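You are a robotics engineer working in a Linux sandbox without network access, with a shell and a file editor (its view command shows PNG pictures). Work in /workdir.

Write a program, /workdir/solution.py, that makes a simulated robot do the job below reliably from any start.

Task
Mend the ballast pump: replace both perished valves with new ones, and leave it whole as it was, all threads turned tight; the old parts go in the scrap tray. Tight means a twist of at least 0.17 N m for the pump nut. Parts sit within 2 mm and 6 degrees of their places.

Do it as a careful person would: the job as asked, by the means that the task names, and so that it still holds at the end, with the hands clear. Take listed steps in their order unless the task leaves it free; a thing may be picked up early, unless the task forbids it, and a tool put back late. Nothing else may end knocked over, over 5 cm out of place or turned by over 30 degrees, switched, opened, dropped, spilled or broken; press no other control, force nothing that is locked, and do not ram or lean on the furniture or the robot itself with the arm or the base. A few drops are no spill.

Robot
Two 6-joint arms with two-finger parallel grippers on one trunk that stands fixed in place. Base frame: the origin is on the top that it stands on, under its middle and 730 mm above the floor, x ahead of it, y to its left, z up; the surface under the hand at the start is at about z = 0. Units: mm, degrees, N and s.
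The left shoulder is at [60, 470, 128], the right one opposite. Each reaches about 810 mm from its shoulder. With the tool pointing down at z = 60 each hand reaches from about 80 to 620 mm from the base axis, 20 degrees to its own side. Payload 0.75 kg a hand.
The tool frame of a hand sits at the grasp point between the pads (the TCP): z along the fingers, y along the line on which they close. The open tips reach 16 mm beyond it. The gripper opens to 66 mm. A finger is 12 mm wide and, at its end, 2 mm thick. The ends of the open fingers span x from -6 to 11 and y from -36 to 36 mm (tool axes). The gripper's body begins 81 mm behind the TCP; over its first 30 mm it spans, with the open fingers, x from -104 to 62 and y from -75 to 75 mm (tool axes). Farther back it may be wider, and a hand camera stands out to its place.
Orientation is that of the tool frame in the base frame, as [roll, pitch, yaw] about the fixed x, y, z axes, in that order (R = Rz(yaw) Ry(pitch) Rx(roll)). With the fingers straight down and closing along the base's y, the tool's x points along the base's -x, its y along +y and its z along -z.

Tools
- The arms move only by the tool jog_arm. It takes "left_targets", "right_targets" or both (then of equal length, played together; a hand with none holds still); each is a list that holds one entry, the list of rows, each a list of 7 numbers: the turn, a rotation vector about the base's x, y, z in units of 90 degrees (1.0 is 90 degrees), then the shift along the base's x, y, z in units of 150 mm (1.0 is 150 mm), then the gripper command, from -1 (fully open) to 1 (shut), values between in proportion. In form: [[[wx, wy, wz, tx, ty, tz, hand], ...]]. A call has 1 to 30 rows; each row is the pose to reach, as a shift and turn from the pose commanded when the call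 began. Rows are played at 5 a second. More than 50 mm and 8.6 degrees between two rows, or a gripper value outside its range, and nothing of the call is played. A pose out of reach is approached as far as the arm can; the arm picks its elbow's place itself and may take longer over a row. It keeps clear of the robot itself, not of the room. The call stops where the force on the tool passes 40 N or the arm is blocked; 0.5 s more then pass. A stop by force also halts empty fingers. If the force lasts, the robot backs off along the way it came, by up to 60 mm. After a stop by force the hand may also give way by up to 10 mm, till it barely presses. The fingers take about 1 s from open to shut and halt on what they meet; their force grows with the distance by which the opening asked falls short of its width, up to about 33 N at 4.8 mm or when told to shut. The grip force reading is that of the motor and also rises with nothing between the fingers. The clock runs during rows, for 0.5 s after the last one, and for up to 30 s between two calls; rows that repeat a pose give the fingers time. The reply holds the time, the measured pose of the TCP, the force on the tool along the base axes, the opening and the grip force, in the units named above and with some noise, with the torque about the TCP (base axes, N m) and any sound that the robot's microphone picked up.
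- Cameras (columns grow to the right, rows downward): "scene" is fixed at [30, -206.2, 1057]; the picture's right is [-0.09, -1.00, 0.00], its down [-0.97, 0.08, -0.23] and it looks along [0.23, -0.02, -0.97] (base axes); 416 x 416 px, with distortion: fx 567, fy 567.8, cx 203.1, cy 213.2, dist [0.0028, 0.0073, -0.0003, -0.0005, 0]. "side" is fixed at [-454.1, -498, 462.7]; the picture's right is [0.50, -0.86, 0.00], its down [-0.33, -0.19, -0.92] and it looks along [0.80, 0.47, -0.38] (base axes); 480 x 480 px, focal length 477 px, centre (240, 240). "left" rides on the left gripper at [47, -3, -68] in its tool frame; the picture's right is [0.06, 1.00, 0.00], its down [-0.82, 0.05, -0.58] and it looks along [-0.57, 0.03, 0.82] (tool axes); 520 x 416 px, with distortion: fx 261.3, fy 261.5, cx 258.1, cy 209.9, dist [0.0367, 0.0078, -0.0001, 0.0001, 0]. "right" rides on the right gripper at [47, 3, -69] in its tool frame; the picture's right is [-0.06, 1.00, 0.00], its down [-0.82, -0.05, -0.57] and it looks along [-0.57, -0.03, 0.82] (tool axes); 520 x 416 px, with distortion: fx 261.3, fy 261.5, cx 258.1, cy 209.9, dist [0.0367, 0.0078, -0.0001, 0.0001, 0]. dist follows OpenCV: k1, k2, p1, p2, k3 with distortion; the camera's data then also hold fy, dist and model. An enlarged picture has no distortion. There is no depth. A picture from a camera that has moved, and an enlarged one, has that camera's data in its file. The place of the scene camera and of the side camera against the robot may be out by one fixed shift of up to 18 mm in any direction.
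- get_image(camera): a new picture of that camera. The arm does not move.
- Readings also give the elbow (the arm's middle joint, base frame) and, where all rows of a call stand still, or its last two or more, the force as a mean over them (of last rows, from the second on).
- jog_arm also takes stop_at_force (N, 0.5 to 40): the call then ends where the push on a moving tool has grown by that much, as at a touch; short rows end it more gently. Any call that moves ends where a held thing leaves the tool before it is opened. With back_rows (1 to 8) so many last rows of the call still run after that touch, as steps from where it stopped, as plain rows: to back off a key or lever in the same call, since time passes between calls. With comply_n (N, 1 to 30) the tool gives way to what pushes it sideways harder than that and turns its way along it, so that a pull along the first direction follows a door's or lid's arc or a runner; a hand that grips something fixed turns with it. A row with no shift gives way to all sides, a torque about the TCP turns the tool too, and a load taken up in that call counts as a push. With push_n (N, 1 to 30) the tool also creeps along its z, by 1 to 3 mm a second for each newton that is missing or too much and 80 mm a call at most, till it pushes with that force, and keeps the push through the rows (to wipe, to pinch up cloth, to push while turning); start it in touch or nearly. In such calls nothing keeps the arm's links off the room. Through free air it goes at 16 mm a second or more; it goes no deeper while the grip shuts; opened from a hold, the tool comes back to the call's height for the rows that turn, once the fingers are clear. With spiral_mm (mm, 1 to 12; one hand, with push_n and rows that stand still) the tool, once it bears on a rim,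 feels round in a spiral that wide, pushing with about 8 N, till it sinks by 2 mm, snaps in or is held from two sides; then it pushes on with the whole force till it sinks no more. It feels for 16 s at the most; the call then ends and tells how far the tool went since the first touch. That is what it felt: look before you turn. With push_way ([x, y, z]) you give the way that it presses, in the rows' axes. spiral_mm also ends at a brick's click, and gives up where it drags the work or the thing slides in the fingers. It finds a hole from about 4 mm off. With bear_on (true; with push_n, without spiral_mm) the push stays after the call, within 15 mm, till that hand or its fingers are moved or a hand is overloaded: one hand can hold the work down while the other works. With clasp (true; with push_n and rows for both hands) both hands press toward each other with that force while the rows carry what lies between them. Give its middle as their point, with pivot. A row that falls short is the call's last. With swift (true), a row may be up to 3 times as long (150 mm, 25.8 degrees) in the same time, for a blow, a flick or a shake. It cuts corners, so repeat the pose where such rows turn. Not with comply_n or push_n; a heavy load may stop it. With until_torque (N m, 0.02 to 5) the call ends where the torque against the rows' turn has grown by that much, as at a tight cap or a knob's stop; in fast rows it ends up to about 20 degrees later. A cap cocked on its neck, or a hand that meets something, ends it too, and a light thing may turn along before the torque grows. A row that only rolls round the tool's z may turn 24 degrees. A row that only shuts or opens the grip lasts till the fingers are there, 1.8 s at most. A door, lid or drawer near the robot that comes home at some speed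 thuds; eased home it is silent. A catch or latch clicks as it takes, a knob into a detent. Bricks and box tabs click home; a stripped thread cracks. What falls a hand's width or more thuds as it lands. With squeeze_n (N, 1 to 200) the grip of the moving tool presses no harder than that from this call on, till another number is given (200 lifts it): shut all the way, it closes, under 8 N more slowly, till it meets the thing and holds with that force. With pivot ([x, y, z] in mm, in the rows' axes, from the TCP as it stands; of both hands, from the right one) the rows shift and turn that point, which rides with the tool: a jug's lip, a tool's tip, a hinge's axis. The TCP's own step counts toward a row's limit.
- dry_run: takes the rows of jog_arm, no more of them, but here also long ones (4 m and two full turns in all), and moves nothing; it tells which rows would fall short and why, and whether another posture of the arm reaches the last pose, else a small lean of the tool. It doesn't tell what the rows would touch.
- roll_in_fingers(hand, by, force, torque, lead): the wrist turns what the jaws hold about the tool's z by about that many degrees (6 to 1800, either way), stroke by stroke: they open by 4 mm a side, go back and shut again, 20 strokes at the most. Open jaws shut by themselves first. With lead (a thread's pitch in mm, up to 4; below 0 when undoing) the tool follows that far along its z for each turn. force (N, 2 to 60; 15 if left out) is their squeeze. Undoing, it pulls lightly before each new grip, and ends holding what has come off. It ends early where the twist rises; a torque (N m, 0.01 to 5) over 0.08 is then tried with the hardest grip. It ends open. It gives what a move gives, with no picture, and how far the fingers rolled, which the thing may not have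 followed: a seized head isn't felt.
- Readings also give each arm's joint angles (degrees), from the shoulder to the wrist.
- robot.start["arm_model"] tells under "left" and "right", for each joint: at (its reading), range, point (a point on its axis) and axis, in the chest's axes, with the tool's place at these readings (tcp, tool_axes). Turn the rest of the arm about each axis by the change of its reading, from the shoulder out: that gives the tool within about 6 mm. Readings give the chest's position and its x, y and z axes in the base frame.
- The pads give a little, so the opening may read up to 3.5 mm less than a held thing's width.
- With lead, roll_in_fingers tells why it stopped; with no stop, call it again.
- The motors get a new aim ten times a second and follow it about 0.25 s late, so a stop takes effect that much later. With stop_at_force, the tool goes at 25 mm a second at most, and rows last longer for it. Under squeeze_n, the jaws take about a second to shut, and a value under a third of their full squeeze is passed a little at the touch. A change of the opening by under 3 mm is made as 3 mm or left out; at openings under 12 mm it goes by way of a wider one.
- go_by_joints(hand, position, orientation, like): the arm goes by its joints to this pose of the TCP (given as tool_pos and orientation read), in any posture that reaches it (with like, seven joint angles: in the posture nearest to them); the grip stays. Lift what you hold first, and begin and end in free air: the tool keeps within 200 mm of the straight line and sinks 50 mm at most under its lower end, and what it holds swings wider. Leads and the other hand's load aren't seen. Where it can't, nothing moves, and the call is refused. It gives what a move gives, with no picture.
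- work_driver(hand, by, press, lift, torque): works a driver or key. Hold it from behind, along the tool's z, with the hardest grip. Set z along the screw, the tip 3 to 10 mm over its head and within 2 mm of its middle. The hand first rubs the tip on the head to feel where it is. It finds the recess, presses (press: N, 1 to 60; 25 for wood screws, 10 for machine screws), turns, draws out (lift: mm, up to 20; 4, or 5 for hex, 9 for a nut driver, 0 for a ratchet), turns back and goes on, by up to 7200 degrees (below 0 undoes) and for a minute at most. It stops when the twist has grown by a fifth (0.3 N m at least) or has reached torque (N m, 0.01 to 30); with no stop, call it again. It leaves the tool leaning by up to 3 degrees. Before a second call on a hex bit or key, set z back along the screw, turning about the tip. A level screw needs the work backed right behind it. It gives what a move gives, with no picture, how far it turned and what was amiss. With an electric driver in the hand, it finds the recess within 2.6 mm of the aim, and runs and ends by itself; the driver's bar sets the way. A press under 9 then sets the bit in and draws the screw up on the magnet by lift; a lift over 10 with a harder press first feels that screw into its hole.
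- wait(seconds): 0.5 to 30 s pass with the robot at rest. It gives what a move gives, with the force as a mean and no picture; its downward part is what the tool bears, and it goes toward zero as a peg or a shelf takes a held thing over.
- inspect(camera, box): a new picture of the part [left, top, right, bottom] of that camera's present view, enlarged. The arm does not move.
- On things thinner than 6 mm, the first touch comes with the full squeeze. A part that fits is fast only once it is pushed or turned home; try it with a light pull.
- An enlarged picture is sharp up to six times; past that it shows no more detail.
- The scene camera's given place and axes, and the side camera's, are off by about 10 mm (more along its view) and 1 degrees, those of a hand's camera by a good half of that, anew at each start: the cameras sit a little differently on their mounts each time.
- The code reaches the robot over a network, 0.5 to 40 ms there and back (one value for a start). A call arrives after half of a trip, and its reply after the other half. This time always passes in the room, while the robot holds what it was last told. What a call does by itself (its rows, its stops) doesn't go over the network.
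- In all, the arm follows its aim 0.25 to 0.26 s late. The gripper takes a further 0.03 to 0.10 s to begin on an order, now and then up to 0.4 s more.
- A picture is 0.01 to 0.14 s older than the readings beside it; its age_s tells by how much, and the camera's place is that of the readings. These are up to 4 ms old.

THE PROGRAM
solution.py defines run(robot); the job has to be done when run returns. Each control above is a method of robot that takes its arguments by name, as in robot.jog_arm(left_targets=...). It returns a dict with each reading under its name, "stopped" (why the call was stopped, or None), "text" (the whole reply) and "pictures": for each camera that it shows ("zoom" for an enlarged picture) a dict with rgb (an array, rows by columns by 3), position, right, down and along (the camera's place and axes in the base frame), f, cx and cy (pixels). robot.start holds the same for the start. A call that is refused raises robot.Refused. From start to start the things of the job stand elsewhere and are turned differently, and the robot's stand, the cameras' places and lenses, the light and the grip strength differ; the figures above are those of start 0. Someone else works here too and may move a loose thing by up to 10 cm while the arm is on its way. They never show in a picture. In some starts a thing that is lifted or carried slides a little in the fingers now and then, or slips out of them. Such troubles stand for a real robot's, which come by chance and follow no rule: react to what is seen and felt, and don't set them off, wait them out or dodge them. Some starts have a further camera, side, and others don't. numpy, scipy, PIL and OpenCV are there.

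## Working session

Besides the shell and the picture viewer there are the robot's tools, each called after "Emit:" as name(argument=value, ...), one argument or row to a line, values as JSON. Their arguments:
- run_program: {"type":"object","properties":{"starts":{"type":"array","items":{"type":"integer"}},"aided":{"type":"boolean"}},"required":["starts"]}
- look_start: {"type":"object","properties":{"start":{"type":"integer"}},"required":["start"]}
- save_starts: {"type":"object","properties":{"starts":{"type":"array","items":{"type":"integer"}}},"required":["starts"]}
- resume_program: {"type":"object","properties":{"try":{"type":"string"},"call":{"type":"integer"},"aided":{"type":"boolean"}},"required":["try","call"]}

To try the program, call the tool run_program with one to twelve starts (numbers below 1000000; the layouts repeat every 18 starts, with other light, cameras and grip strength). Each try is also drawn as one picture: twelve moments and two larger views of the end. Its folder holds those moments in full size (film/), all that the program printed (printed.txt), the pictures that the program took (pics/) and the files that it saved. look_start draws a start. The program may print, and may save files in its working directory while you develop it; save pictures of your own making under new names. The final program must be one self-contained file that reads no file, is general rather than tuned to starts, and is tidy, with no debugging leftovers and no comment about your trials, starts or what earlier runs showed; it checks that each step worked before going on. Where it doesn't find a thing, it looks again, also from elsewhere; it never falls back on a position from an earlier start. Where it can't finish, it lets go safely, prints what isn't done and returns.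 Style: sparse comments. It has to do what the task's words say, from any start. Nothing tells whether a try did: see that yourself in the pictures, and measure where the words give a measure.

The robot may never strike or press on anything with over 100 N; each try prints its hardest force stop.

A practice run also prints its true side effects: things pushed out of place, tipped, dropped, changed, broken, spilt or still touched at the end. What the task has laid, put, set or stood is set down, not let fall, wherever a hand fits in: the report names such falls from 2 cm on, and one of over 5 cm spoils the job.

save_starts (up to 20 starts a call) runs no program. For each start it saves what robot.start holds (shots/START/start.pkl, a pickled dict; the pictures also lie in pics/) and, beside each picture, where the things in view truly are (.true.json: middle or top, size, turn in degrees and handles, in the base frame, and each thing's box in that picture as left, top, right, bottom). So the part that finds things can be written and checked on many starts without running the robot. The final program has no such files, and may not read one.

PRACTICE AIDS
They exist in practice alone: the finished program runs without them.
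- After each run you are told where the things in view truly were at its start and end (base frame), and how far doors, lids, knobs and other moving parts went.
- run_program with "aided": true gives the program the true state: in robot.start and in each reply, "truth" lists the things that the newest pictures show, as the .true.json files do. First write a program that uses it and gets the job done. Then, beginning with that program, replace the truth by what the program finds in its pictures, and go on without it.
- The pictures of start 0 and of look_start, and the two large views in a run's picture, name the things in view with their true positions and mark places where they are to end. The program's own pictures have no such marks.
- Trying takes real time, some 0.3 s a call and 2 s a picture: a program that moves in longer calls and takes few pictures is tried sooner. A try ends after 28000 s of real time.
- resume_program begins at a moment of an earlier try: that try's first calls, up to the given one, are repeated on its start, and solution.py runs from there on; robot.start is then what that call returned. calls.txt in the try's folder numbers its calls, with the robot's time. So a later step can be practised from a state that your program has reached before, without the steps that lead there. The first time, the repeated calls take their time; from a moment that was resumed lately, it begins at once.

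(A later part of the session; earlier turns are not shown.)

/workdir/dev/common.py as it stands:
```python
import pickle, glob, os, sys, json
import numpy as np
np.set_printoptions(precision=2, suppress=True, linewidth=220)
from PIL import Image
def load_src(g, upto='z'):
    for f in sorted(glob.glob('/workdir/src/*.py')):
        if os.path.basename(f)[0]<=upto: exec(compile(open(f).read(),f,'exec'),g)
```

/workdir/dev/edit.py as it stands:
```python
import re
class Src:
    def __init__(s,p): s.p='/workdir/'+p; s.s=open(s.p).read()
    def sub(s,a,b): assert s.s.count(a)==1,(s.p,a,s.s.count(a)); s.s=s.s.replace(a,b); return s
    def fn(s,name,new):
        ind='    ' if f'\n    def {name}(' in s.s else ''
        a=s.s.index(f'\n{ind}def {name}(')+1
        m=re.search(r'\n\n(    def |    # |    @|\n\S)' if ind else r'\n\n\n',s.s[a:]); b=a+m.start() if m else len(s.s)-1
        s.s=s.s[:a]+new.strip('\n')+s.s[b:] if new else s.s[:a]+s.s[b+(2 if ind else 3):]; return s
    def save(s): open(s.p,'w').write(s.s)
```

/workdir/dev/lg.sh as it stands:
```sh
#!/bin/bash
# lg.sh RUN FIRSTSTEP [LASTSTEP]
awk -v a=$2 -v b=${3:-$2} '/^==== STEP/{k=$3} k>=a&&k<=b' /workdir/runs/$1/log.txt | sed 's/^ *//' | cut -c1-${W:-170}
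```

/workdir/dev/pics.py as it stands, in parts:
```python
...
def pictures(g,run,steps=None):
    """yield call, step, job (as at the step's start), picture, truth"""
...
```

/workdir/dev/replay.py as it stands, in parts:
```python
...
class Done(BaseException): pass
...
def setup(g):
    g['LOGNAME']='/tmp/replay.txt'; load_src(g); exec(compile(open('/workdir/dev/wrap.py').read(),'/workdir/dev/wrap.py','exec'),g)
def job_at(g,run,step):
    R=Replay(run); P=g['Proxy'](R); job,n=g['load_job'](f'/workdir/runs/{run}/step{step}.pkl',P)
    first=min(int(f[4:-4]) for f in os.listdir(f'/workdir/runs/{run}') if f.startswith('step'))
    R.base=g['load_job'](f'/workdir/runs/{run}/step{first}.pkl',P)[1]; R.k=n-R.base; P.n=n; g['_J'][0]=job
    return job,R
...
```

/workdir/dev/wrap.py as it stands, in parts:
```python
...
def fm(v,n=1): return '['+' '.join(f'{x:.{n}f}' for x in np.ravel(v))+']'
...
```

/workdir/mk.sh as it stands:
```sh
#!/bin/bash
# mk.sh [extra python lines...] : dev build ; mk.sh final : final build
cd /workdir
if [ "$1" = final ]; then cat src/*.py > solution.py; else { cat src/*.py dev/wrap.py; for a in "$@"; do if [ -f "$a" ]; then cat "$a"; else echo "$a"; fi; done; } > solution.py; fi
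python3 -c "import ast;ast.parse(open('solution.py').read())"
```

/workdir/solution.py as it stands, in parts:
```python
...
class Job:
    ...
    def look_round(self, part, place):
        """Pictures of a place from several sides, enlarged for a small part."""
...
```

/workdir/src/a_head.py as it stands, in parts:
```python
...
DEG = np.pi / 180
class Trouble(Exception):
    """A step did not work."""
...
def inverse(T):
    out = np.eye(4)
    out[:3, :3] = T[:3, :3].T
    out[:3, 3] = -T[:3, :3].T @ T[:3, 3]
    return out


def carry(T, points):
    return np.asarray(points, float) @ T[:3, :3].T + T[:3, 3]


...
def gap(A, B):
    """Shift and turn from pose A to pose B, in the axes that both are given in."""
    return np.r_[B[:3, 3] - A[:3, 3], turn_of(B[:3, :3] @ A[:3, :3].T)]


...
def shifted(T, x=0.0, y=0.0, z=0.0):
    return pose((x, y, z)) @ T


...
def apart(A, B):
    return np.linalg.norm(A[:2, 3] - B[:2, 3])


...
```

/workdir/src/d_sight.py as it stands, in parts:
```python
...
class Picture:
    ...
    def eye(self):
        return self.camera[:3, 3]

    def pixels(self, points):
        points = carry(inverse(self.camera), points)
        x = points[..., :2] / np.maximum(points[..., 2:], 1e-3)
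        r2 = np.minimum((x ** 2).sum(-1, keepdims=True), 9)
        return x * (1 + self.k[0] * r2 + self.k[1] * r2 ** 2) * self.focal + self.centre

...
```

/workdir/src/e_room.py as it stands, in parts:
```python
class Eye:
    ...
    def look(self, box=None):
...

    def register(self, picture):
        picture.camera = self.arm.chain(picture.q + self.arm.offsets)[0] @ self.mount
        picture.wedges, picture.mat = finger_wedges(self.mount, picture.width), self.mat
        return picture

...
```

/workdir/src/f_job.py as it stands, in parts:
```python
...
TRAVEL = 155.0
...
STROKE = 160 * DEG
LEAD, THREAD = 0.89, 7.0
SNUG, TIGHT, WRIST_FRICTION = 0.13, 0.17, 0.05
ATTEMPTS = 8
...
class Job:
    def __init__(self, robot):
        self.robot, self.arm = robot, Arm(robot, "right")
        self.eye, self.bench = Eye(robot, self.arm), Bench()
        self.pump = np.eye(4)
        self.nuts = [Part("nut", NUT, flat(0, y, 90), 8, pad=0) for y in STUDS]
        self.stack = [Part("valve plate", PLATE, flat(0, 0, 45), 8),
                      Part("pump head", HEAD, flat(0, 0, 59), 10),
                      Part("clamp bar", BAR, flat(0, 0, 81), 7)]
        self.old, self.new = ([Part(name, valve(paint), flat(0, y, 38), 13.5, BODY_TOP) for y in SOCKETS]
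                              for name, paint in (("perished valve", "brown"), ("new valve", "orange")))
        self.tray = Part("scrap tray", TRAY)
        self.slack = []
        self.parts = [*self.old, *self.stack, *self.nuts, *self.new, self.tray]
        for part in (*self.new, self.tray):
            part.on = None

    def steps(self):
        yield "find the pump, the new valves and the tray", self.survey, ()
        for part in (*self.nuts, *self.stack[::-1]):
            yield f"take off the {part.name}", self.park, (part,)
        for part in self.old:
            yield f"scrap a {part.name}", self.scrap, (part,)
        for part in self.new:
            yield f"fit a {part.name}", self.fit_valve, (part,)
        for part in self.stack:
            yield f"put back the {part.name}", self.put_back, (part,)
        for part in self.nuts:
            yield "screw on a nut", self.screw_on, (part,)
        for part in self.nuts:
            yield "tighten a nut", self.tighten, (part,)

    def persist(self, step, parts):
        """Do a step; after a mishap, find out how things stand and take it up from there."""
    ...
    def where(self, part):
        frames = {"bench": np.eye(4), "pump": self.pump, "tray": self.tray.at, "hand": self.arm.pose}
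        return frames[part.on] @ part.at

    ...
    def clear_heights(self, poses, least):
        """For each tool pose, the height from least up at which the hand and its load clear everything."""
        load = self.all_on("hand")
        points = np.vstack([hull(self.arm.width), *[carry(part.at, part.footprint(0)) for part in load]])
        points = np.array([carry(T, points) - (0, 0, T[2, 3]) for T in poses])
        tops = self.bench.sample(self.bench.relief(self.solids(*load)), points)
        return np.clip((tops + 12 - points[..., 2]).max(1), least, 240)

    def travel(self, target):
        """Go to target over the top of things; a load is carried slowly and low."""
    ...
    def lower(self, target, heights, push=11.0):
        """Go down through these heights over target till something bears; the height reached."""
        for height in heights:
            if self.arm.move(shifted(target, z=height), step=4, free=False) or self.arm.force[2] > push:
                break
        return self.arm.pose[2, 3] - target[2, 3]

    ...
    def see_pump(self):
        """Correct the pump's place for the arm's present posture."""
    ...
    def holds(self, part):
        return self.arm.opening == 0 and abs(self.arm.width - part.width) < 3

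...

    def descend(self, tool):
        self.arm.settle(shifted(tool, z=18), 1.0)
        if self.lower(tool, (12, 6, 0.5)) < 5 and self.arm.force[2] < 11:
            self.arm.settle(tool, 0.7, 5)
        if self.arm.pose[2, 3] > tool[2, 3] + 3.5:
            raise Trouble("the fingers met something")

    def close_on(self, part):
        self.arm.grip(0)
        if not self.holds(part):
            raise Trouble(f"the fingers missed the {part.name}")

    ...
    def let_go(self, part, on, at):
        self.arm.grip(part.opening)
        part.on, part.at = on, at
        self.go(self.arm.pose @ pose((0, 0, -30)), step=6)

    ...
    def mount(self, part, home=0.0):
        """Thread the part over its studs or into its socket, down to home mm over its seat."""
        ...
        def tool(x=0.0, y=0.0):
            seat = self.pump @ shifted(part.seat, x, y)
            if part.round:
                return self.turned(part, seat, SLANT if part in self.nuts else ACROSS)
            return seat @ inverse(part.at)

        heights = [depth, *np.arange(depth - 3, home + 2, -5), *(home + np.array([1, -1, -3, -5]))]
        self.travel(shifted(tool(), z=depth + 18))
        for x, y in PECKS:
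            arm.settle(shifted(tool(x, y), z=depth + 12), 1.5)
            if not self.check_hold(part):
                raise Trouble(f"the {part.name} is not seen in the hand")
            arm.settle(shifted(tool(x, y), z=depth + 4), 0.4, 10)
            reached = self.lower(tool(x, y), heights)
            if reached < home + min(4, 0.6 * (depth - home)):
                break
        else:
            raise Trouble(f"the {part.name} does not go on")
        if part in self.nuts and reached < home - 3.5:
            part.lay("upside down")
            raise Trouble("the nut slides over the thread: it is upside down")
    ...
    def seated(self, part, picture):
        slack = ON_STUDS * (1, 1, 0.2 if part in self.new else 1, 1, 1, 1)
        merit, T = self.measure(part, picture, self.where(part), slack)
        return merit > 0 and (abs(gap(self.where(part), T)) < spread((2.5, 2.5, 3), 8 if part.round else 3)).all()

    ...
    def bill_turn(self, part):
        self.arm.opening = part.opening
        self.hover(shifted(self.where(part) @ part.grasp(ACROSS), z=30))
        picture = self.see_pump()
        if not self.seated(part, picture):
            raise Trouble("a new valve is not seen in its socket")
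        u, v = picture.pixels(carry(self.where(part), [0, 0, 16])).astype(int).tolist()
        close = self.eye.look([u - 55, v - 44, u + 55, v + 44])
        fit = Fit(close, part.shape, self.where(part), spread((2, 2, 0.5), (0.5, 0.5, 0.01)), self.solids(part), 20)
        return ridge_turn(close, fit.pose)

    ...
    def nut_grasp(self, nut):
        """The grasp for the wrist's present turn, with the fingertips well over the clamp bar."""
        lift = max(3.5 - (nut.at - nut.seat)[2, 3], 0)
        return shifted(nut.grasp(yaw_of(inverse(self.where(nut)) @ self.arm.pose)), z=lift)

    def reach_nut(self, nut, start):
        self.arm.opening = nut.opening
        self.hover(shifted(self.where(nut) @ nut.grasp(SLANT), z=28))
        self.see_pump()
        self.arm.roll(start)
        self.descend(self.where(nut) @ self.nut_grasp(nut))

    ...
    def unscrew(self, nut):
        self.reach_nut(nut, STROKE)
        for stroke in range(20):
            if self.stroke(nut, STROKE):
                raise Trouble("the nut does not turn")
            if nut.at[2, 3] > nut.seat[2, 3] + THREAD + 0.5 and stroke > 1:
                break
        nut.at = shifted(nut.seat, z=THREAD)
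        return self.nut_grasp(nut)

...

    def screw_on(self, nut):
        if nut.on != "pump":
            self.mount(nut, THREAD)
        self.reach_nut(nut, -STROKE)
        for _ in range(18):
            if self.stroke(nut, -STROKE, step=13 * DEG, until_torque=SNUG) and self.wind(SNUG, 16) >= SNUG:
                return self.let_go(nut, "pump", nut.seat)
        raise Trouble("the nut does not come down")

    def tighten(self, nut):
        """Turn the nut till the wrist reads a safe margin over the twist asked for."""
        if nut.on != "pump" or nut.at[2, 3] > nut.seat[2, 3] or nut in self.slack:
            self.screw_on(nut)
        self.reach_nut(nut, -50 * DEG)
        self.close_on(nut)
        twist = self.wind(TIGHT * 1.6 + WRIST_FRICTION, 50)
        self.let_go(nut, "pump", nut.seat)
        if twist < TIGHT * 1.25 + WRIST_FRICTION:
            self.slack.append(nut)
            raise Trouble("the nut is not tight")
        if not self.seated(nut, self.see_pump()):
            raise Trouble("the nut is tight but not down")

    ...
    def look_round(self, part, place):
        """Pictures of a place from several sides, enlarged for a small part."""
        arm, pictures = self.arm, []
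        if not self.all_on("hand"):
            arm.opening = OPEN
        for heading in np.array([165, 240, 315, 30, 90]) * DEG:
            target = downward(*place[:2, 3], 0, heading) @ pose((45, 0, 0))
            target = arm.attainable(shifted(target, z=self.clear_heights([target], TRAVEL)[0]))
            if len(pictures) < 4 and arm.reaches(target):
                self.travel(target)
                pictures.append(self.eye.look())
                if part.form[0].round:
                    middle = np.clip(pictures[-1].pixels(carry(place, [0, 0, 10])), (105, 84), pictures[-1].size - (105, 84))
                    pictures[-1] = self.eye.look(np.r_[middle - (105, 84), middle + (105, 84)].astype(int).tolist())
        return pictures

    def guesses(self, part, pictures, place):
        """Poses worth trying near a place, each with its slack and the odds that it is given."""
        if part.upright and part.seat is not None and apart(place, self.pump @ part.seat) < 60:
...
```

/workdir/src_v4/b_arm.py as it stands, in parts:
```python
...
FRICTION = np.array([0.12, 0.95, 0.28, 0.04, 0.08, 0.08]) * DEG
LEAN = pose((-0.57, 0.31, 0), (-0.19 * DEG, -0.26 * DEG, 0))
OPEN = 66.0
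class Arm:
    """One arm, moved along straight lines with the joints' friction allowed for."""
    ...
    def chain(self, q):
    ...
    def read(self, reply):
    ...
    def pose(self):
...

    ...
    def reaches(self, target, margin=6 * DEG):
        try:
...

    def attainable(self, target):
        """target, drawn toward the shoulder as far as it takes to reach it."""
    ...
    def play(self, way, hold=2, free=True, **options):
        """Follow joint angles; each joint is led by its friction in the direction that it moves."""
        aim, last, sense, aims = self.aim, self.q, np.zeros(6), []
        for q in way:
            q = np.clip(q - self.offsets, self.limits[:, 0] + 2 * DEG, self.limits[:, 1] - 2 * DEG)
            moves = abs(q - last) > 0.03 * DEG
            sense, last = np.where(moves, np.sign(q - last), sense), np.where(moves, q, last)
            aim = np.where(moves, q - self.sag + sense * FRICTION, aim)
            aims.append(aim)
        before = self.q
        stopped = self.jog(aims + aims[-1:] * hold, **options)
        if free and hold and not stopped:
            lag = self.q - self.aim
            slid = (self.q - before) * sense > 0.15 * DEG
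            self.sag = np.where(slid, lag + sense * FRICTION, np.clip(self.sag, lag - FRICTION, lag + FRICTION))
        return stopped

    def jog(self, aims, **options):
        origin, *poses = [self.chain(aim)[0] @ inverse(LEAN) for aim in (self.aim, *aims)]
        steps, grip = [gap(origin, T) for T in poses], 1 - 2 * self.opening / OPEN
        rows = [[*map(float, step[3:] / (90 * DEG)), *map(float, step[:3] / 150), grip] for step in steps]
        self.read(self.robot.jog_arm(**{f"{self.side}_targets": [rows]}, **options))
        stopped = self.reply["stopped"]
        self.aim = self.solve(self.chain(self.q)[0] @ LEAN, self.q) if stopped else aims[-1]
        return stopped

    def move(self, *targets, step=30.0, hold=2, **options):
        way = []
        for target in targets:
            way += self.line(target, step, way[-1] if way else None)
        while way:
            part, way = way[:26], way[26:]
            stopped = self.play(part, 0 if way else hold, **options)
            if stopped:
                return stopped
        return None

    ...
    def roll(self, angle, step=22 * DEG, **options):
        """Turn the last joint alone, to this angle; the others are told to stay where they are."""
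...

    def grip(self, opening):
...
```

```bash
cd /workdir && dev/lg.sh 027_start8 10 | head -42 | cut -c1-200; echo ------; dev/lg.sh 027_start2 8 | grep -B32 -m1 "TROUBLE" | cut -c1-200
```

```text
==== STEP 10 at call 485: put back the valve plate
> put_back valve plate
> mount valve plate
> take valve plate
> reach_for valve plate
> best_grasp valve plate
= best_grasp valve plate upright bench [324.5 20.6 -0.5] t[0.0 0.0] y60.1  cpu 0.1 
#486 736.3s [1.6 18.9 156.4] t[-0.0 0.2] y-89.9 j6 -19.3/-19.1 F [-0.5 0.0 -4.0] T 0.01 w 57.2 0.1  
#487 739.0s [117.3 115.0 152.6] t[-0.4 0.2] y-30.7 j6 -86.2/-86.2 F [-7.5 -12.0 -3.7] T 0.01 w 57.2 0.1  
#488 740.7s [116.6 118.2 92.1] t[-0.6 -0.3] y-30.6 j6 -86.1/-86.0 F [8.3 13.6 0.9] T -0.01 w 57.2 0.1  
> locate valve plate
fit #489 green share 0.81 n 123 d [0.0 0.2 -0.4 0.2 0.0 0.1] at [324.3 20.8 -0.4] t[0.1 -0.1] y60.2
> spot_in valve plate
fit #489 green share 0.48 n 64 d [-0.6 2.3 -0.5 -0.0 0.0 0.0] at [330.5 17.2 -0.5] t[-0.0 0.0] y60.3
= spot_in valve plate upright bench [324.3 20.8 -0.4] t[0.0 0.0] y60.2 False cpu 0.3 [([339.0, 15.0, 7.0], -31.0, 0)]
= locate valve plate upright bench [324.3 20.8 -0.4] t[0.0 0.0] y60.2 True cpu 0.5 [([339.0, 15.0, 7.0], -31.0, 0)]
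#490 742.5s [113.0 114.8 43.6] t[-0.5 -0.5] y-30.1 j6 -86.4/-86.3 F [2.6 4.0 -0.1] T 0.01 w 57.2 0.1  
#491 743.6s [116.4 118.1 55.3] t[0.3 0.9] y-30.4 j6 -86.3/-86.0 F [5.9 11.2 -0.5] T 0.04 w 57.2 0.1  
#492 744.7s [118.1 117.9 51.8] t[-0.1 0.5] y-30.7 j6 -86.2/-86.0 F [-4.9 -7.9 0.3] T 0.02 w 57.2 0.0  
#493 745.8s [117.8 117.7 51.4] t[-0.1 0.4] y-30.5 j6 -86.3/-86.2 F [2.5 4.4 -1.0] T -0.04 w 57.2 0.1  
#494 746.9s [114.6 115.6 44.9] t[-0.4 -0.2] y-30.3 j6 -86.3/-86.0 F [5.9 11.3 -0.9] T 0.04 w 57.2 0.0  
#495 748.0s [114.6 115.8 45.8] t[-0.4 -0.2] y-30.6 j6 -86.0/-86.0 F [0.4 0.4 -3.5] T 0.05 w 57.2 0.1  
> locate valve plate
fit #496 green share 0.85 n 135 d [-0.1 -0.1 -0.6 0.3 -0.0 -0.2] at [324.3 20.7 -0.6] t[0.2 -0.2] y60.1
> spot_in valve plate
fit #496 green share 0.85 n 135 d [0.3 1.5 -0.6 0.3 -0.0 -0.0] at [324.3 20.7 -0.6] t[0.2 -0.2] y60.1
= spot_in valve plate upright bench [324.3 20.7 -0.6] t[0.0 0.0] y60.1 False cpu 0.3 [([339.0, 15.0, 7.0], -31.0, 0)]
= locate valve plate upright bench [324.3 20.7 -0.6] t[0.0 0.0] y60.1 True cpu 0.5 [([339.0, 15.0, 7.0], -31.0, 0)]
> descend
#497 749.6s [115.2 116.7 38.1] t[-0.1 0.4] y-30.6 j6 -86.0/-86.1 F [0.6 2.1 3.8] T -0.00 w 57.2 0.0  
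> lower
#498 750.9s [115.6 115.9 30.2] t[-0.4 -0.0] y-30.6 j6 -86.1/-86.2 F [-2.0 -3.7 1.3] T -0.01 w 57.2 0.1  
#499 752.2s [115.9 116.8 25.3] t[-0.3 -0.0] y-30.5 j6 -86.2/-86.2 F [-0.7 -1.5 1.8] T -0.03 w 57.2 0.1  
#500 753.5s [115.0 117.7 18.9] t[-0.5 -0.2] y-30.5 j6 -86.1/-86.1 F [-1.9 -4.7 0.5] T 0.01 w 57.2 0.0  
#501 754.7s [115.6 118.3 18.0] t[-0.3 0.1] y-30.4 j6 -86.2/-86.1 F [5.2 10.6 -1.6] T -0.01 w 57.2 0.2  
#502 755.8s [115.0 116.6 16.2] t[-0.4 -0.2] y-30.7 j6 -85.9/-86.0 F [6.4 11.9 -0.8] T 0.02 w 57.2 0.0  
#503 756.9s [116.4 116.6 17.9] t[-0.2 0.1] y-30.7 j6 -86.0/-86.3 F [5.5 12.6 -1.4] T 0.00 w 57.2 0.1  
#504 758.0s [115.7 115.4 20.1] t[-0.2 0.1] y-30.6 j6 -86.1/-86.4 F [6.3 12.5 -1.8] T -0.02 w 57.2 0.0  
#505 759.1s [116.1 117.9 23.2] t[-0.1 0.6] y-30.3 j6 -86.4/-86.4 F [-5.6 -10.6 0.3] T -0.02 w 57.2 0.1  
TROUBLE in descend the fingers met something
TROUBLE in reach_for the fingers met something
TROUBLE in take the fingers met something
------
#380 600.4s [0.5 -12.8 69.3] t[0.1 -0.2] y-90.2 j6 -30.3/-30.2 F [1.1 0.3 3.6] T -0.01 w 14.5 33.0  
#381 601.5s [0.5 -12.8 68.8] t[-0.0 -0.1] y-90.3 j6 -30.4/-30.4 F [-1.6 -1.4 9.1] T -0.03 w 14.5 33.0  
#382 602.8s [0.3 -12.8 63.9] t[-0.2 -0.2] y-90.2 j6 -30.5/-30.4 F [-0.4 -0.4 7.0] T 0.01 w 14.5 32.7  
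#383 603.9s [0.3 -12.8 64.1] t[-0.1 -0.2] y-90.2 j6 -30.5/-30.4 F [3.6 4.0 2.9] T -0.00 w 14.5 32.9  
#384 605.2s [0.2 -12.8 63.8] t[0.2 0.2] y-90.2 j6 -30.4/-30.4 F [2.2 1.3 17.3] T 0.00 w 14.5 33.1  
> let_go new valve
#385 606.3s [1.0 -13.4 61.4] t[0.2 0.1] y-90.2 j6 -30.4/-30.1 F [-0.6 -1.5 -2.1] T 0.02 w 26.5 0.1  
#386 608.2s [0.6 -13.5 87.1] t[-0.1 -0.3] y-90.2 j6 -30.4/-30.1 F [-0.4 0.5 -4.9] T -0.02 w 26.5 0.0  
= let_go new valve upright pump [0.0 -17.0 38.0] t[0.0 0.0] y0.0  cpu 0.0 [([312.0, -7.0, 12.0], -90.0, 0), ([320.0, -116.0, 50.0], -83.0, 0)]
> see_pump
fit #387 wood share 0.95 n 148 d [-0.1 0.0 -0.5 -0.0 -0.2 -0.0] at [308.9 -96.7 -0.5] t[-0.2 0.0] y0.1
> seated new valve
fit #387 orange share 0.94 n 16 d [-0.8 0.2 1.1 -0.9 4.2 -0.0] at [307.9 -113.4 38.7] t[4.0 0.9] y0.1
= seated new valve upright pump [0.0 -17.0 38.0] t[0.0 0.0] y0.0 True cpu 0.0 
= mount new valve upright pump [0.0 -17.0 38.0] t[0.0 0.0] y0.0  cpu 1.3 
= put_back new valve upright pump [0.0 -17.0 38.0] t[0.0 0.0] y0.0  cpu 1.3 
> bill_turn new valve
> hover
#388 609.4s [0.5 -13.6 92.1] t[-0.1 -0.4] y-90.2 j6 -30.4/-30.4 F [1.0 0.4 -3.1] T -0.01 w 26.5 0.2  
> see_pump
fit #389 wood share 0.96 n 150 d [-0.1 -0.0 -0.3 -0.1 -0.2 0.0] at [308.8 -96.7 -0.3] t[-0.2 0.1] y0.1
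> seated new valve
fit #389 orange share 1.00 n 16 d [0.1 0.0 1.1 -1.7 0.4 0.0] at [308.8 -113.6 38.8] t[0.2 1.8] y0.1
= seated new valve upright pump [0.0 -17.0 38.0] t[0.0 0.0] y0.0 True cpu 0.0 
fit #390 orange share 0.78 n 39 d [0.1 0.1 1.0 -0.1 0.1 -0.0] at [308.8 -113.5 38.7] t[-0.1 0.2] y0.1
= bill_turn new valve upright pump [0.0 -17.0 38.0] t[0.0 0.0] y0.0 0.10471975511965978 cpu 0.2 
> descend
#391 610.8s [-0.5 -16.7 79.9] t[0.1 0.1] y-87.2 j6 -33.5/-33.9 F [2.1 3.7 2.4] T 0.01 w 26.5 0.1  
> lower
#392 612.0s [0.2 -16.5 79.2] t[0.3 0.2] y-86.8 j6 -34.0/-34.3 F [0.1 1.4 4.1] T -0.02 w 26.5 0.0  
#393 613.6s [0.7 -16.2 74.3] t[0.4 0.4] y-86.8 j6 -34.1/-34.2 F [0.5 0.5 3.2] T -0.01 w 26.5 0.2  
#394 615.1s [0.8 -16.4 68.8] t[0.2 0.6] y-86.8 j6 -34.3/-34.1 F [0.5 1.8 2.7] T 0.00 w 26.5 0.0  
TROUBLE in descend the fingers met something
```

```bash
cd /workdir && cat > dev/jt.py <<'EOF'
"""python3 dev/jt.py RUN step a b : joint-space view of calls a..b (replay with the run's own solution)"""
import sys; sys.path.insert(0,'/workdir/dev')
from replay import *
g=globals(); setup(g)
run_,step,a,b=sys.argv[1],*map(int,sys.argv[2:5])
job,R=job_at(g,run_,step)
jog=Arm.jog
def J(s,aims,**o):
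    q0,sag=s.q,s.sag; r=jog(s,aims,**o); n=R.k+R.base
    if a<=n<=b: print(n,'aim-q0',fm((aims[-1]-q0)/DEG,2),'dq',fm((s.q-q0)/DEG,2),'lag',fm((s.q-aims[-1])/DEG,2),'sag',fm(sag/DEG,2))
    if n>b: raise Done()
    return r
Arm.jog=J
try:
    for k,(text,fn,args) in enumerate(job.steps()):
        if k>=step: job.persist(fn,args)
except Done: pass
EOF
python3 dev/jt.py 027_start8 10 486 506; echo; python3 dev/jt.py 027_start2 8 384 394
```

```text
486 aim-q0 [-0.11 -4.73 -8.87 -0.01 10.99 -0.13] dq [-0.04 -3.07 -8.28 -0.09 11.44 -0.27] lag [0.07 1.66 0.59 -0.08 0.46 -0.14] sag [-0.01 0.51 0.75 -0.03 0.20 0.07]
487 aim-q0 [-7.57 37.43 -63.12 0.21 24.94 -66.94] dq [-7.67 36.27 -60.21 0.25 24.05 -66.96] lag [-0.09 -1.17 2.91 0.04 -0.89 -0.01] sag [-0.01 0.71 0.31 -0.04 0.54 -0.06]
488 aim-q0 [0.54 -3.76 14.67 -0.24 -13.32 0.22] dq [0.18 -1.66 14.82 0.01 -12.60 0.13] lag [-0.35 2.09 0.15 0.24 0.73 -0.09] sag [-0.21 -0.22 2.63 0.08 -0.81 -0.09]
490 aim-q0 [0.40 -0.58 8.82 -0.37 -9.93 -0.17] dq [0.21 -0.30 9.87 -0.20 -9.45 -0.27] lag [-0.19 0.27 1.05 0.17 0.48 -0.10] sag [-0.23 1.14 0.43 0.20 0.65 -0.09]
491 aim-q0 [-0.21 -2.17 -2.50 -0.01 -0.07 0.34] dq [-0.14 -0.80 -0.77 -0.01 -0.06 0.10] lag [0.07 1.38 1.74 0.00 0.02 -0.25] sag [-0.07 1.14 1.33 0.13 0.40 -0.18]
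492 aim-q0 [-0.07 1.24 -1.87 0.08 0.28 0.25] dq [-0.20 0.84 -0.89 0.11 0.58 0.09] lag [-0.13 -0.41 0.98 0.03 0.29 -0.16] sag [-0.05 0.43 1.46 0.04 0.10 -0.18]
493 aim-q0 [0.35 -1.61 0.34 -0.11 -0.73 -0.00] dq [0.02 0.00 0.07 0.00 -0.01 -0.14] lag [-0.32 1.61 -0.27 0.11 0.72 -0.13] sag [-0.05 0.54 0.70 0.04 0.37 -0.18]
494 aim-q0 [0.48 -1.73 0.96 -0.14 -0.98 0.29] dq [0.20 -0.02 1.30 -0.07 -0.59 0.03] lag [-0.28 1.71 0.34 0.07 0.39 -0.26] sag [-0.20 0.66 0.01 0.07 0.64 -0.18]
495 aim-q0 [-0.01 -1.82 -1.51 0.01 0.09 0.26] dq [0.01 -0.03 -0.11 -0.00 0.09 0.30] lag [0.02 1.78 1.40 -0.01 -0.00 0.04] sag [-0.16 0.76 0.62 0.07 0.31 -0.18]
497 aim-q0 [-0.08 0.56 0.07 0.06 -1.85 -0.16] dq [-0.02 0.03 1.43 0.01 -2.08 -0.03] lag [0.06 -0.54 1.36 -0.05 -0.23 0.13] sag [-0.10 0.83 1.12 0.03 0.08 -0.04]
498 aim-q0 [-0.10 1.25 -1.28 0.08 -0.27 -0.22] dq [-0.10 0.73 0.16 0.07 -0.40 -0.09] lag [0.00 -0.52 1.44 -0.01 -0.13 0.14] sag [-0.06 0.41 1.64 -0.01 -0.31 0.05]
499 aim-q0 [0.24 0.84 -0.89 -0.07 -0.75 -0.14] dq [0.05 0.49 0.03 -0.10 -0.55 -0.11] lag [-0.19 -0.35 0.91 -0.02 0.20 0.03] sag [-0.06 0.41 1.64 -0.01 -0.31 0.05]
500 aim-q0 [0.19 0.67 -0.44 0.10 -0.99 0.13] dq [0.08 0.65 -0.01 0.11 -0.44 0.04] lag [-0.11 -0.01 0.43 0.01 0.55 -0.09] sag [-0.06 0.41 1.64 -0.01 -0.31 0.05]
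501 aim-q0 [-0.13 -1.86 -0.39 -0.09 -0.62 0.09] dq [-0.02 -0.01 0.20 -0.03 -0.49 -0.05] lag [0.11 1.85 0.59 0.06 0.13 -0.14] sag [-0.06 0.41 1.64 -0.01 -0.31 0.05]
502 aim-q0 [-0.17 -2.33 0.18 -0.06 -0.49 0.25] dq [0.00 -0.09 0.52 -0.09 -0.13 0.32] lag [0.17 2.24 0.34 -0.03 0.36 0.07] sag [-0.01 0.90 0.87 0.02 0.05 -0.06]
503 aim-q0 [-0.23 -2.63 -0.09 0.10 -0.60 -0.44] dq [-0.13 -0.26 0.17 0.03 -0.27 -0.12] lag [0.09 2.37 0.26 -0.07 0.32 0.32] sag [0.05 1.29 0.62 0.01 0.28 0.15]
504 aim-q0 [0.15 -2.50 -0.18 0.11 -0.13 -0.41] dq [0.00 -0.49 0.51 0.00 -0.00 -0.10] lag [-0.14 2.01 0.69 -0.10 0.12 0.31] sag [0.05 1.42 0.54 -0.03 0.24 0.24]
505 aim-q0 [0.21 0.25 -1.68 0.14 -0.08 -0.31] dq [0.03 0.02 -0.65 0.15 0.17 -0.31] lag [-0.18 -0.23 1.03 0.01 0.25 0.00] sag [-0.02 1.06 0.97 -0.06 0.20 0.24]
Mishap: the fingers met something
506 aim-q0 [0.06 -0.72 -0.75 0.03 -0.33 -0.08] dq [0.00 0.01 -0.08 -0.05 -0.00 0.01] lag [-0.06 0.73 0.68 -0.08 0.33 0.09] sag [-0.06 0.72 0.75 -0.03 0.33 0.08]

384 aim-q0 [0.15 0.81 0.64 -0.09 -1.82 0.07] dq [0.02 -0.30 0.53 -0.03 -0.74 0.08] lag [-0.13 -1.11 -0.11 0.06 1.07 0.01] sag [-0.00 0.31 0.32 0.15 0.62 -0.30]
385 aim-q0 [0.00 -0.31 -0.32 -0.15 -0.62 0.30] dq [-0.09 0.29 0.06 -0.09 -0.20 -0.02] lag [-0.10 0.59 0.38 0.06 0.42 -0.33] sag [-0.00 0.31 0.32 0.15 0.62 -0.30]
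386 aim-q0 [0.10 -3.43 -3.37 -0.06 4.40 0.33] dq [0.04 -1.66 -2.68 0.02 4.79 0.01] lag [-0.05 1.77 0.69 0.08 0.39 -0.32] sag [-0.00 0.31 0.32 0.15 0.62 -0.30]
388 aim-q0 [0.05 -2.44 -0.78 0.04 0.03 -0.04] dq [0.02 -0.35 -0.50 -0.02 0.87 0.00] lag [-0.03 2.08 0.28 -0.05 0.84 0.04] sag [-0.00 0.82 0.41 0.12 0.47 -0.30]
391 aim-q0 [-0.37 -0.15 2.55 0.17 -3.62 -3.52] dq [-0.14 -0.01 2.48 0.05 -2.91 -3.09] lag [0.24 0.14 -0.07 -0.12 0.71 0.44] sag [-0.00 1.13 0.00 -0.01 0.92 -0.04]
392 aim-q0 [-0.36 0.34 0.44 0.18 -1.42 -0.83] dq [-0.06 0.00 0.12 -0.01 -0.34 -0.52] lag [0.30 -0.33 -0.31 -0.20 1.08 0.30] sag [0.12 1.09 0.21 -0.08 0.63 0.36]
393 aim-q0 [-0.28 0.78 0.85 0.17 -2.07 -0.14] dq [-0.03 0.35 0.48 -0.00 -1.01 -0.05] lag [0.25 -0.43 -0.38 -0.17 1.06 0.09] sag [0.12 1.09 0.21 -0.08 0.63 0.36]
394 aim-q0 [-0.25 0.86 0.85 0.17 -1.96 -0.08] dq [-0.16 0.34 0.61 0.28 -1.04 -0.23] lag [0.09 -0.52 -0.24 0.11 0.92 -0.14] sag [0.12 1.09 0.21 -0.08 0.63 0.36]
Mishap: the fingers met something
```

```bash
cd /workdir && cat > /tmp/ed2.py <<'EOF'
import sys; sys.path.insert(0,'/workdir/dev')
from edit import Src
a=Src('src/b_arm.py')
a.sub('''LEAN = pose(''','''MOST_SAG = np.array([0.6, 2.2, 2.2, 0.6, 1.4, 1.0]) * DEG
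LEAN = pose(''')
a.sub('''            self.sag = np.where(slid, lag + sense * FRICTION, np.clip(self.sag, lag - FRICTION, lag + FRICTION))
''','''            sag = np.where(slid, lag + sense * FRICTION, np.clip(self.sag, lag - FRICTION, lag + FRICTION))
            self.sag = np.clip(sag, -MOST_SAG, MOST_SAG)
''')
a.sub('''        origin, *poses = [self.chain(aim)[0] @ inverse(LEAN) for aim in (self.aim, *aims)]
''','''        first = gap(self.chain(self.aim)[0], self.chain(aims[0])[0])
        n = int(max(np.linalg.norm(first[:3]) / 45, np.linalg.norm(first[3:]) / (8 * DEG)))
        aims = [*np.linspace(self.aim, aims[0], n + 2), *aims[1:]]
        origin, *poses = [self.chain(aim)[0] @ inverse(LEAN) for aim in aims]
''')
a.fn('settle','''
    def settle(self, target, within, tries=4):
        """Move in free air until the tool is within so many mm sideways; after so many tries less will do."""
        for k in range(tries + 6):
            miss, limit = gap(self.pose, target), within * max(1, 1 + (k - tries) / 3)
            if (np.hypot(*miss[:2]) < limit and abs(miss[2]) < 2.5 * limit
                    and np.linalg.norm(miss[3:]) < max(limit, 0.5) * DEG):
                return
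            if self.move(target) or self.force[2] > 12:
                return
''')
a.sub('part, way = way[:26], way[26:]','part, way = way[:24], way[24:]')
a.save()
j=Src('src/f_job.py')
j.fn('descend','''
    def descend(self, tool):
        arm = self.arm
        arm.settle(shifted(tool, z=18), 1.0)
        self.lower(tool, (12, 6, 0.5))
        if arm.force[2] < 11:
            arm.settle(tool, 0.7)
        if arm.pose[2, 3] > tool[2, 3] + (3.5 if arm.force[2] > 6 else 5):
            raise Trouble("the fingers met something")
''')
j.sub("0.4, 10)","0.4, 8)")
j.fn('stroke','''
    def regrip(self, nut, start):
        """Take a new grip of the nut with the wrist at start."""
        arm = self.arm
        if arm.opening == 0:
            arm.grip(nut.opening)
            arm.settle(shifted(self.where(nut) @ self.nut_grasp(nut), z=4), 1.2, 2)
            if arm.roll(start, until_torque=0.3):
                raise Trouble("the open fingers met something")
        arm.settle(self.where(nut) @ self.nut_grasp(nut), 0.7, 3)
        self.close_on(nut)

    def stroke(self, nut, start):
        """Turn the nut from one end of the wrist's range to the other."""
        self.regrip(nut, start)
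        if self.arm.roll(-start) or not self.holds(nut):
            raise Trouble("the nut does not turn")
        nut.at = shifted(nut.at, z=LEAD * np.sign(start))
''')
j.sub('''            if self.stroke(nut, STROKE):
                raise Trouble("the nut does not turn")
''','''            self.stroke(nut, STROKE)
''')
j.fn('wind','''
    def wind(self, nut, twist):
        """Screw the nut down step by step till the wrist reads this twist or the fingers slip; the twist reached."""
        arm = self.arm
        for _ in range(10):
            self.regrip(nut, -STROKE)
            twists, gripped = [0.0] * 3, arm.pose
            while arm.aim[5] < STROKE:
                step = 2 if max(twists[-2:]) > 2.2 * WRIST_FRICTION else 9
                arm.jog([arm.aim + np.r_[np.zeros(5), step * DEG]] * 3)
                twists.append(arm.twist)
                means = np.convolve(twists, np.ones(3) / 3, "valid")
                if means[-1] >= twist or (means > SNUG).sum() > 40 or apart(arm.pose, gripped) > 4 or not self.holds(nut):
                    self.let_go(nut, "pump", nut.seat)
                    return means.max()
            nut.at = shifted(nut.at, z=max(-LEAD, (nut.seat - nut.at)[2, 3]))
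        raise Trouble("the nut does not come down")
''')
j.fn('screw_on','''
    def screw_on(self, nut):
        fresh = nut.on != "pump"
        if fresh:
            self.mount(nut, THREAD)
        self.reach_nut(nut, -STROKE)
        while fresh and (nut.at - nut.seat)[2, 3] > LEAD + 1.2:
            self.stroke(nut, -STROKE)
        if self.wind(nut, SNUG) < SNUG:
            raise Trouble("the fingers slip on the nut")
''')
j.fn('tighten','''
    def tighten(self, nut):
        """Turn the nut till the wrist reads a safe margin over the twist asked for."""
        if nut.on != "pump":
            self.screw_on(nut)
        self.reach_nut(nut, -STROKE)
        if self.wind(nut, TIGHT * 1.6 + WRIST_FRICTION) < TIGHT * 1.25 + WRIST_FRICTION:
            raise Trouble("the nut is not tight")
        if not self.seated(nut, self.see_pump()):
            raise Trouble("the nut is tight but not down")
''')
j.sub('''        self.slack = []
''','')
j.sub('SNUG, TIGHT, WRIST_FRICTION = 0.13,','SNUG, TIGHT, WRIST_FRICTION = 0.15,')
j.sub('''            target = arm.attainable(shifted(target, z=self.clear_heights([target], TRAVEL)[0]))
            if len(pictures) < 4 and arm.reaches(target):
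                self.travel(target)
                pictures.append(self.eye.look())
                if part.form[0].round:
                    middle = np.clip(pictures[-1].pixels(carry(place, [0, 0, 10])), (105, 84), pictures[-1].size - (105, 84))
                    pictures[-1] = self.eye.look(np.r_[middle - (105, 84), middle + (105, 84)].astype(int).tolist())
        return pictures
''','''            try:
                target = arm.attainable(shifted(target, z=self.clear_heights([target], TRAVEL)[0]))
            except Trouble:
                continue
            self.travel(target)
            picture = self.eye.look()
            pictures.append(self.eye.enlarge(picture, carry(place, [0, 0, 10]), 210) if part.form[0].round else picture)
            if len(pictures) == 4:
                break
        return pictures
''')
j.sub('''        u, v = picture.pixels(carry(self.where(part), [0, 0, 16])).astype(int).tolist()
        close = self.eye.look([u - 55, v - 44, u + 55, v + 44])
''','''        close = self.eye.enlarge(picture, carry(self.where(part), [0, 0, 16]), 110)
''')
j.save()
d=Src('src/d_sight.py')
d.sub('''    def register(self, picture):''','''    def enlarge(self, picture, point, width):
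        """A new, enlarged picture of so many columns of the present one round a point."""
        half = picture.size * width / picture.size[0] / 2
        middle = np.clip(picture.pixels(point), half, picture.size - half)
        return self.look(np.r_[middle - half, middle + half].astype(int).tolist())

    def register(self, picture):''').save()
EOF
python3 /tmp/ed2.py && ./mk.sh && grep -n "settle(" src/*.py; grep -n "==== STEP 1[2-4]" runs/027_start2/log.txt runs/027_start13/log.txt
```

```text
runs/027_start2/log.txt:1106:==== STEP 12 at call 580: put back the clamp bar
runs/027_start2/log.txt:1184:==== STEP 13 at call 621: screw on a nut
runs/027_start2/log.txt:1456:==== STEP 14 at call 796: screw on a nut
runs/027_start13/log.txt:1084:==== STEP 12 at call 568: put back the clamp barTraceback (most recent call last):
  File "/tmp/ed2.py", line 132, in <module>
    d.sub('''    def register(self, picture):''','''    def enlarge(self, picture, point, width):
    ~~~~~^^^^^^^^^^^^^^^^^^^^^^^^^^^^^^^^^^^^^^^^^^^^^^^^^^^^^^^^^^^^^^^^^^^^^^^^^^^^^^^^^^^^^^^^
            """A new, enlarged picture of so many columns of the present one round a point."""
            ^^^^^^^^^^^^^^^^^^^^^^^^^^^^^^^^^^^^^^^^^^^^^^^^^^^^^^^^^^^^^^^^^^^^^^^^^^^^^^^^^^
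    ...<3 lines>...
    
    
        def register(self, picture):''').save()
        ^^^^^^^^^^^^^^^^^^^^^^^^^^^^^^^^
  File "/workdir/dev/edit.py", line 4, in sub
    def sub(s,a,b): assert s.s.count(a)==1,(s.p,a,s.s.count(a)); s.s=s.s.replace(a,b); return s
                           ^^^^^^^^^^^^^^^
AssertionError: ('/workdir/src/d_sight.py', '    def register(self, picture):', 0)
```

```bash
cd /workdir && grep -n "def register" src/*.py && python3 - <<'EOF'
import sys,glob; sys.path.insert(0,'/workdir/dev')
from edit import Src
f=[p for p in glob.glob('/workdir/src/*.py') if 'def register' in open(p).read()][0]
print(f, open(f).read().count('def register'))
EOF
ls -la src; grep -n "def settle\|def roll\|def grip" src/*.py
```

```text
src/e_room.py:20:    def register(self, picture):
/workdir/src/e_room.py 1
total 92
drwxr-xr-x  2 agent agent  4096 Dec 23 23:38 .
drwxr-xr-x 10 agent agent  4096 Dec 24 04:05 ..
-rw-r--r--  1 agent agent  2642 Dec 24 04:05 a_head.py
-rw-r--r--  1 agent agent  7723 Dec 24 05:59 b_arm.py
-rw-r--r--  1 agent agent  6980 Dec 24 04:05 c_solids.py
-rw-r--r--  1 agent agent 16933 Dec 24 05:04 d_sight.py
-rw-r--r--  1 agent agent  7707 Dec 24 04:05 e_room.py
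-rw-r--r--  1 agent agent 35417 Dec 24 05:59 f_job.py
src/b_arm.py:144:    def settle(self, target, within, tries=4):
src/b_arm.py:154:    def roll(self, angle, step=22 * DEG, **options):
src/b_arm.py:160:    def grip(self, opening):
src/d_sight.py:169:    def settle(self, picture, offsets, weight, width, stiff=False):
```

```bash
cd /workdir && python3 - <<'EOF'
import sys; sys.path.insert(0,'/workdir/dev')
from edit import Src
d=Src('src/e_room.py')
d.sub('''    def register(self, picture):''','''    def enlarge(self, picture, point, width):
        """A new, enlarged picture of so many columns of the present one round a point."""
        half = picture.size * width / picture.size[0] / 2
        middle = np.clip(picture.pixels(point), half, picture.size - half)
        return self.look(np.r_[middle - half, middle + half].astype(int).tolist())

    def register(self, picture):''').save()
EOF
./mk.sh; for r in runs/027_* runs/026_* runs/017_start{1,2,15}; do echo $r $(stat -c %y $r/step0.pkl | cut -c12-19) $(stat -c %y $r/log.txt | cut -c12-19) $(stat -c %y $r/film.png | cut -c12-19) $(wc -l < $r/calls.txt) $(grep -c "get_image\|inspect" $r/calls.txt); done; head -5 runs/027_start2/calls.txt
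```

```text
runs/027_start11 05:05:35 05:37:19 00:00:00 909 119
runs/027_start13 05:05:36 05:23:49 00:00:00 671 106
runs/027_start14 05:05:59 05:45:07 00:00:00 1092 118
runs/027_start2 05:05:35 05:35:28 00:00:00 930 111
runs/027_start5 05:05:35 05:48:22 00:00:00 1224 139
runs/027_start8 05:05:59 05:54:37 00:00:00 1353 159
runs/026_start8 04:06:00 04:59:15 00:00:00 1542 198
runs/017_start1 00:48:48 01:18:16 00:00:00 799 88
runs/017_start2 00:49:14 01:20:52 00:00:00 897 99
runs/017_start15 00:49:13 01:17:54 00:00:00 794 95
1 0.1 s get_image
2 1.2 s jog_arm
3 1.2 s get_image
4 2.9 s jog_arm
5 2.9 s get_image
```

```bash
cd /workdir && python3 -m pyflakes solution.py 2>&1 | head; cat > dev/smoke.py <<'EOF'
"""python3 dev/smoke.py RUN step... : run steps on logged replies with a perfect arm, to catch plain errors"""
import sys; sys.path.insert(0,'/workdir/dev')
from replay import *
g=globals(); setup(g)
for step in map(int,sys.argv[2:]):
    job,R=job_at(g,sys.argv[1],step)
    text,fn,args=list(job.steps())[step]
    try: fn(*args); print(step,'ok')
    except (Done,Trouble) as e: print(step,'END',e)
EOF
python3 dev/smoke.py 027_start2 1 8 13 15 16; python3 dev/replay.py 027_start13 12; python3 - <<'EOF'
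import sys; sys.path.insert(0,'/workdir/dev')
from replay import *
g=globals(); setup(g)
job,R=job_at(g,'027_start2',15)
nut=job.nuts[0]
for f in (lambda: job.wind(nut,0.15), lambda: job.look_round(nut,job.where(nut)), job.withdraw):
    try: print(type(f()))
    except (Done,Trouble) as e: print('END',e)
EOF
```

```text
python3.13: No module named pyflakes
1 END the fingers missed the nut
8 END the fingers met something
13 END the nut does not turn
15 ok
16 ok
END the arm was stopped: stopped in row 4 (right hand): the held thing left the tool; the commanded pose is now the measured one
END the fingers missed the nut
END log ended
END log ended
```

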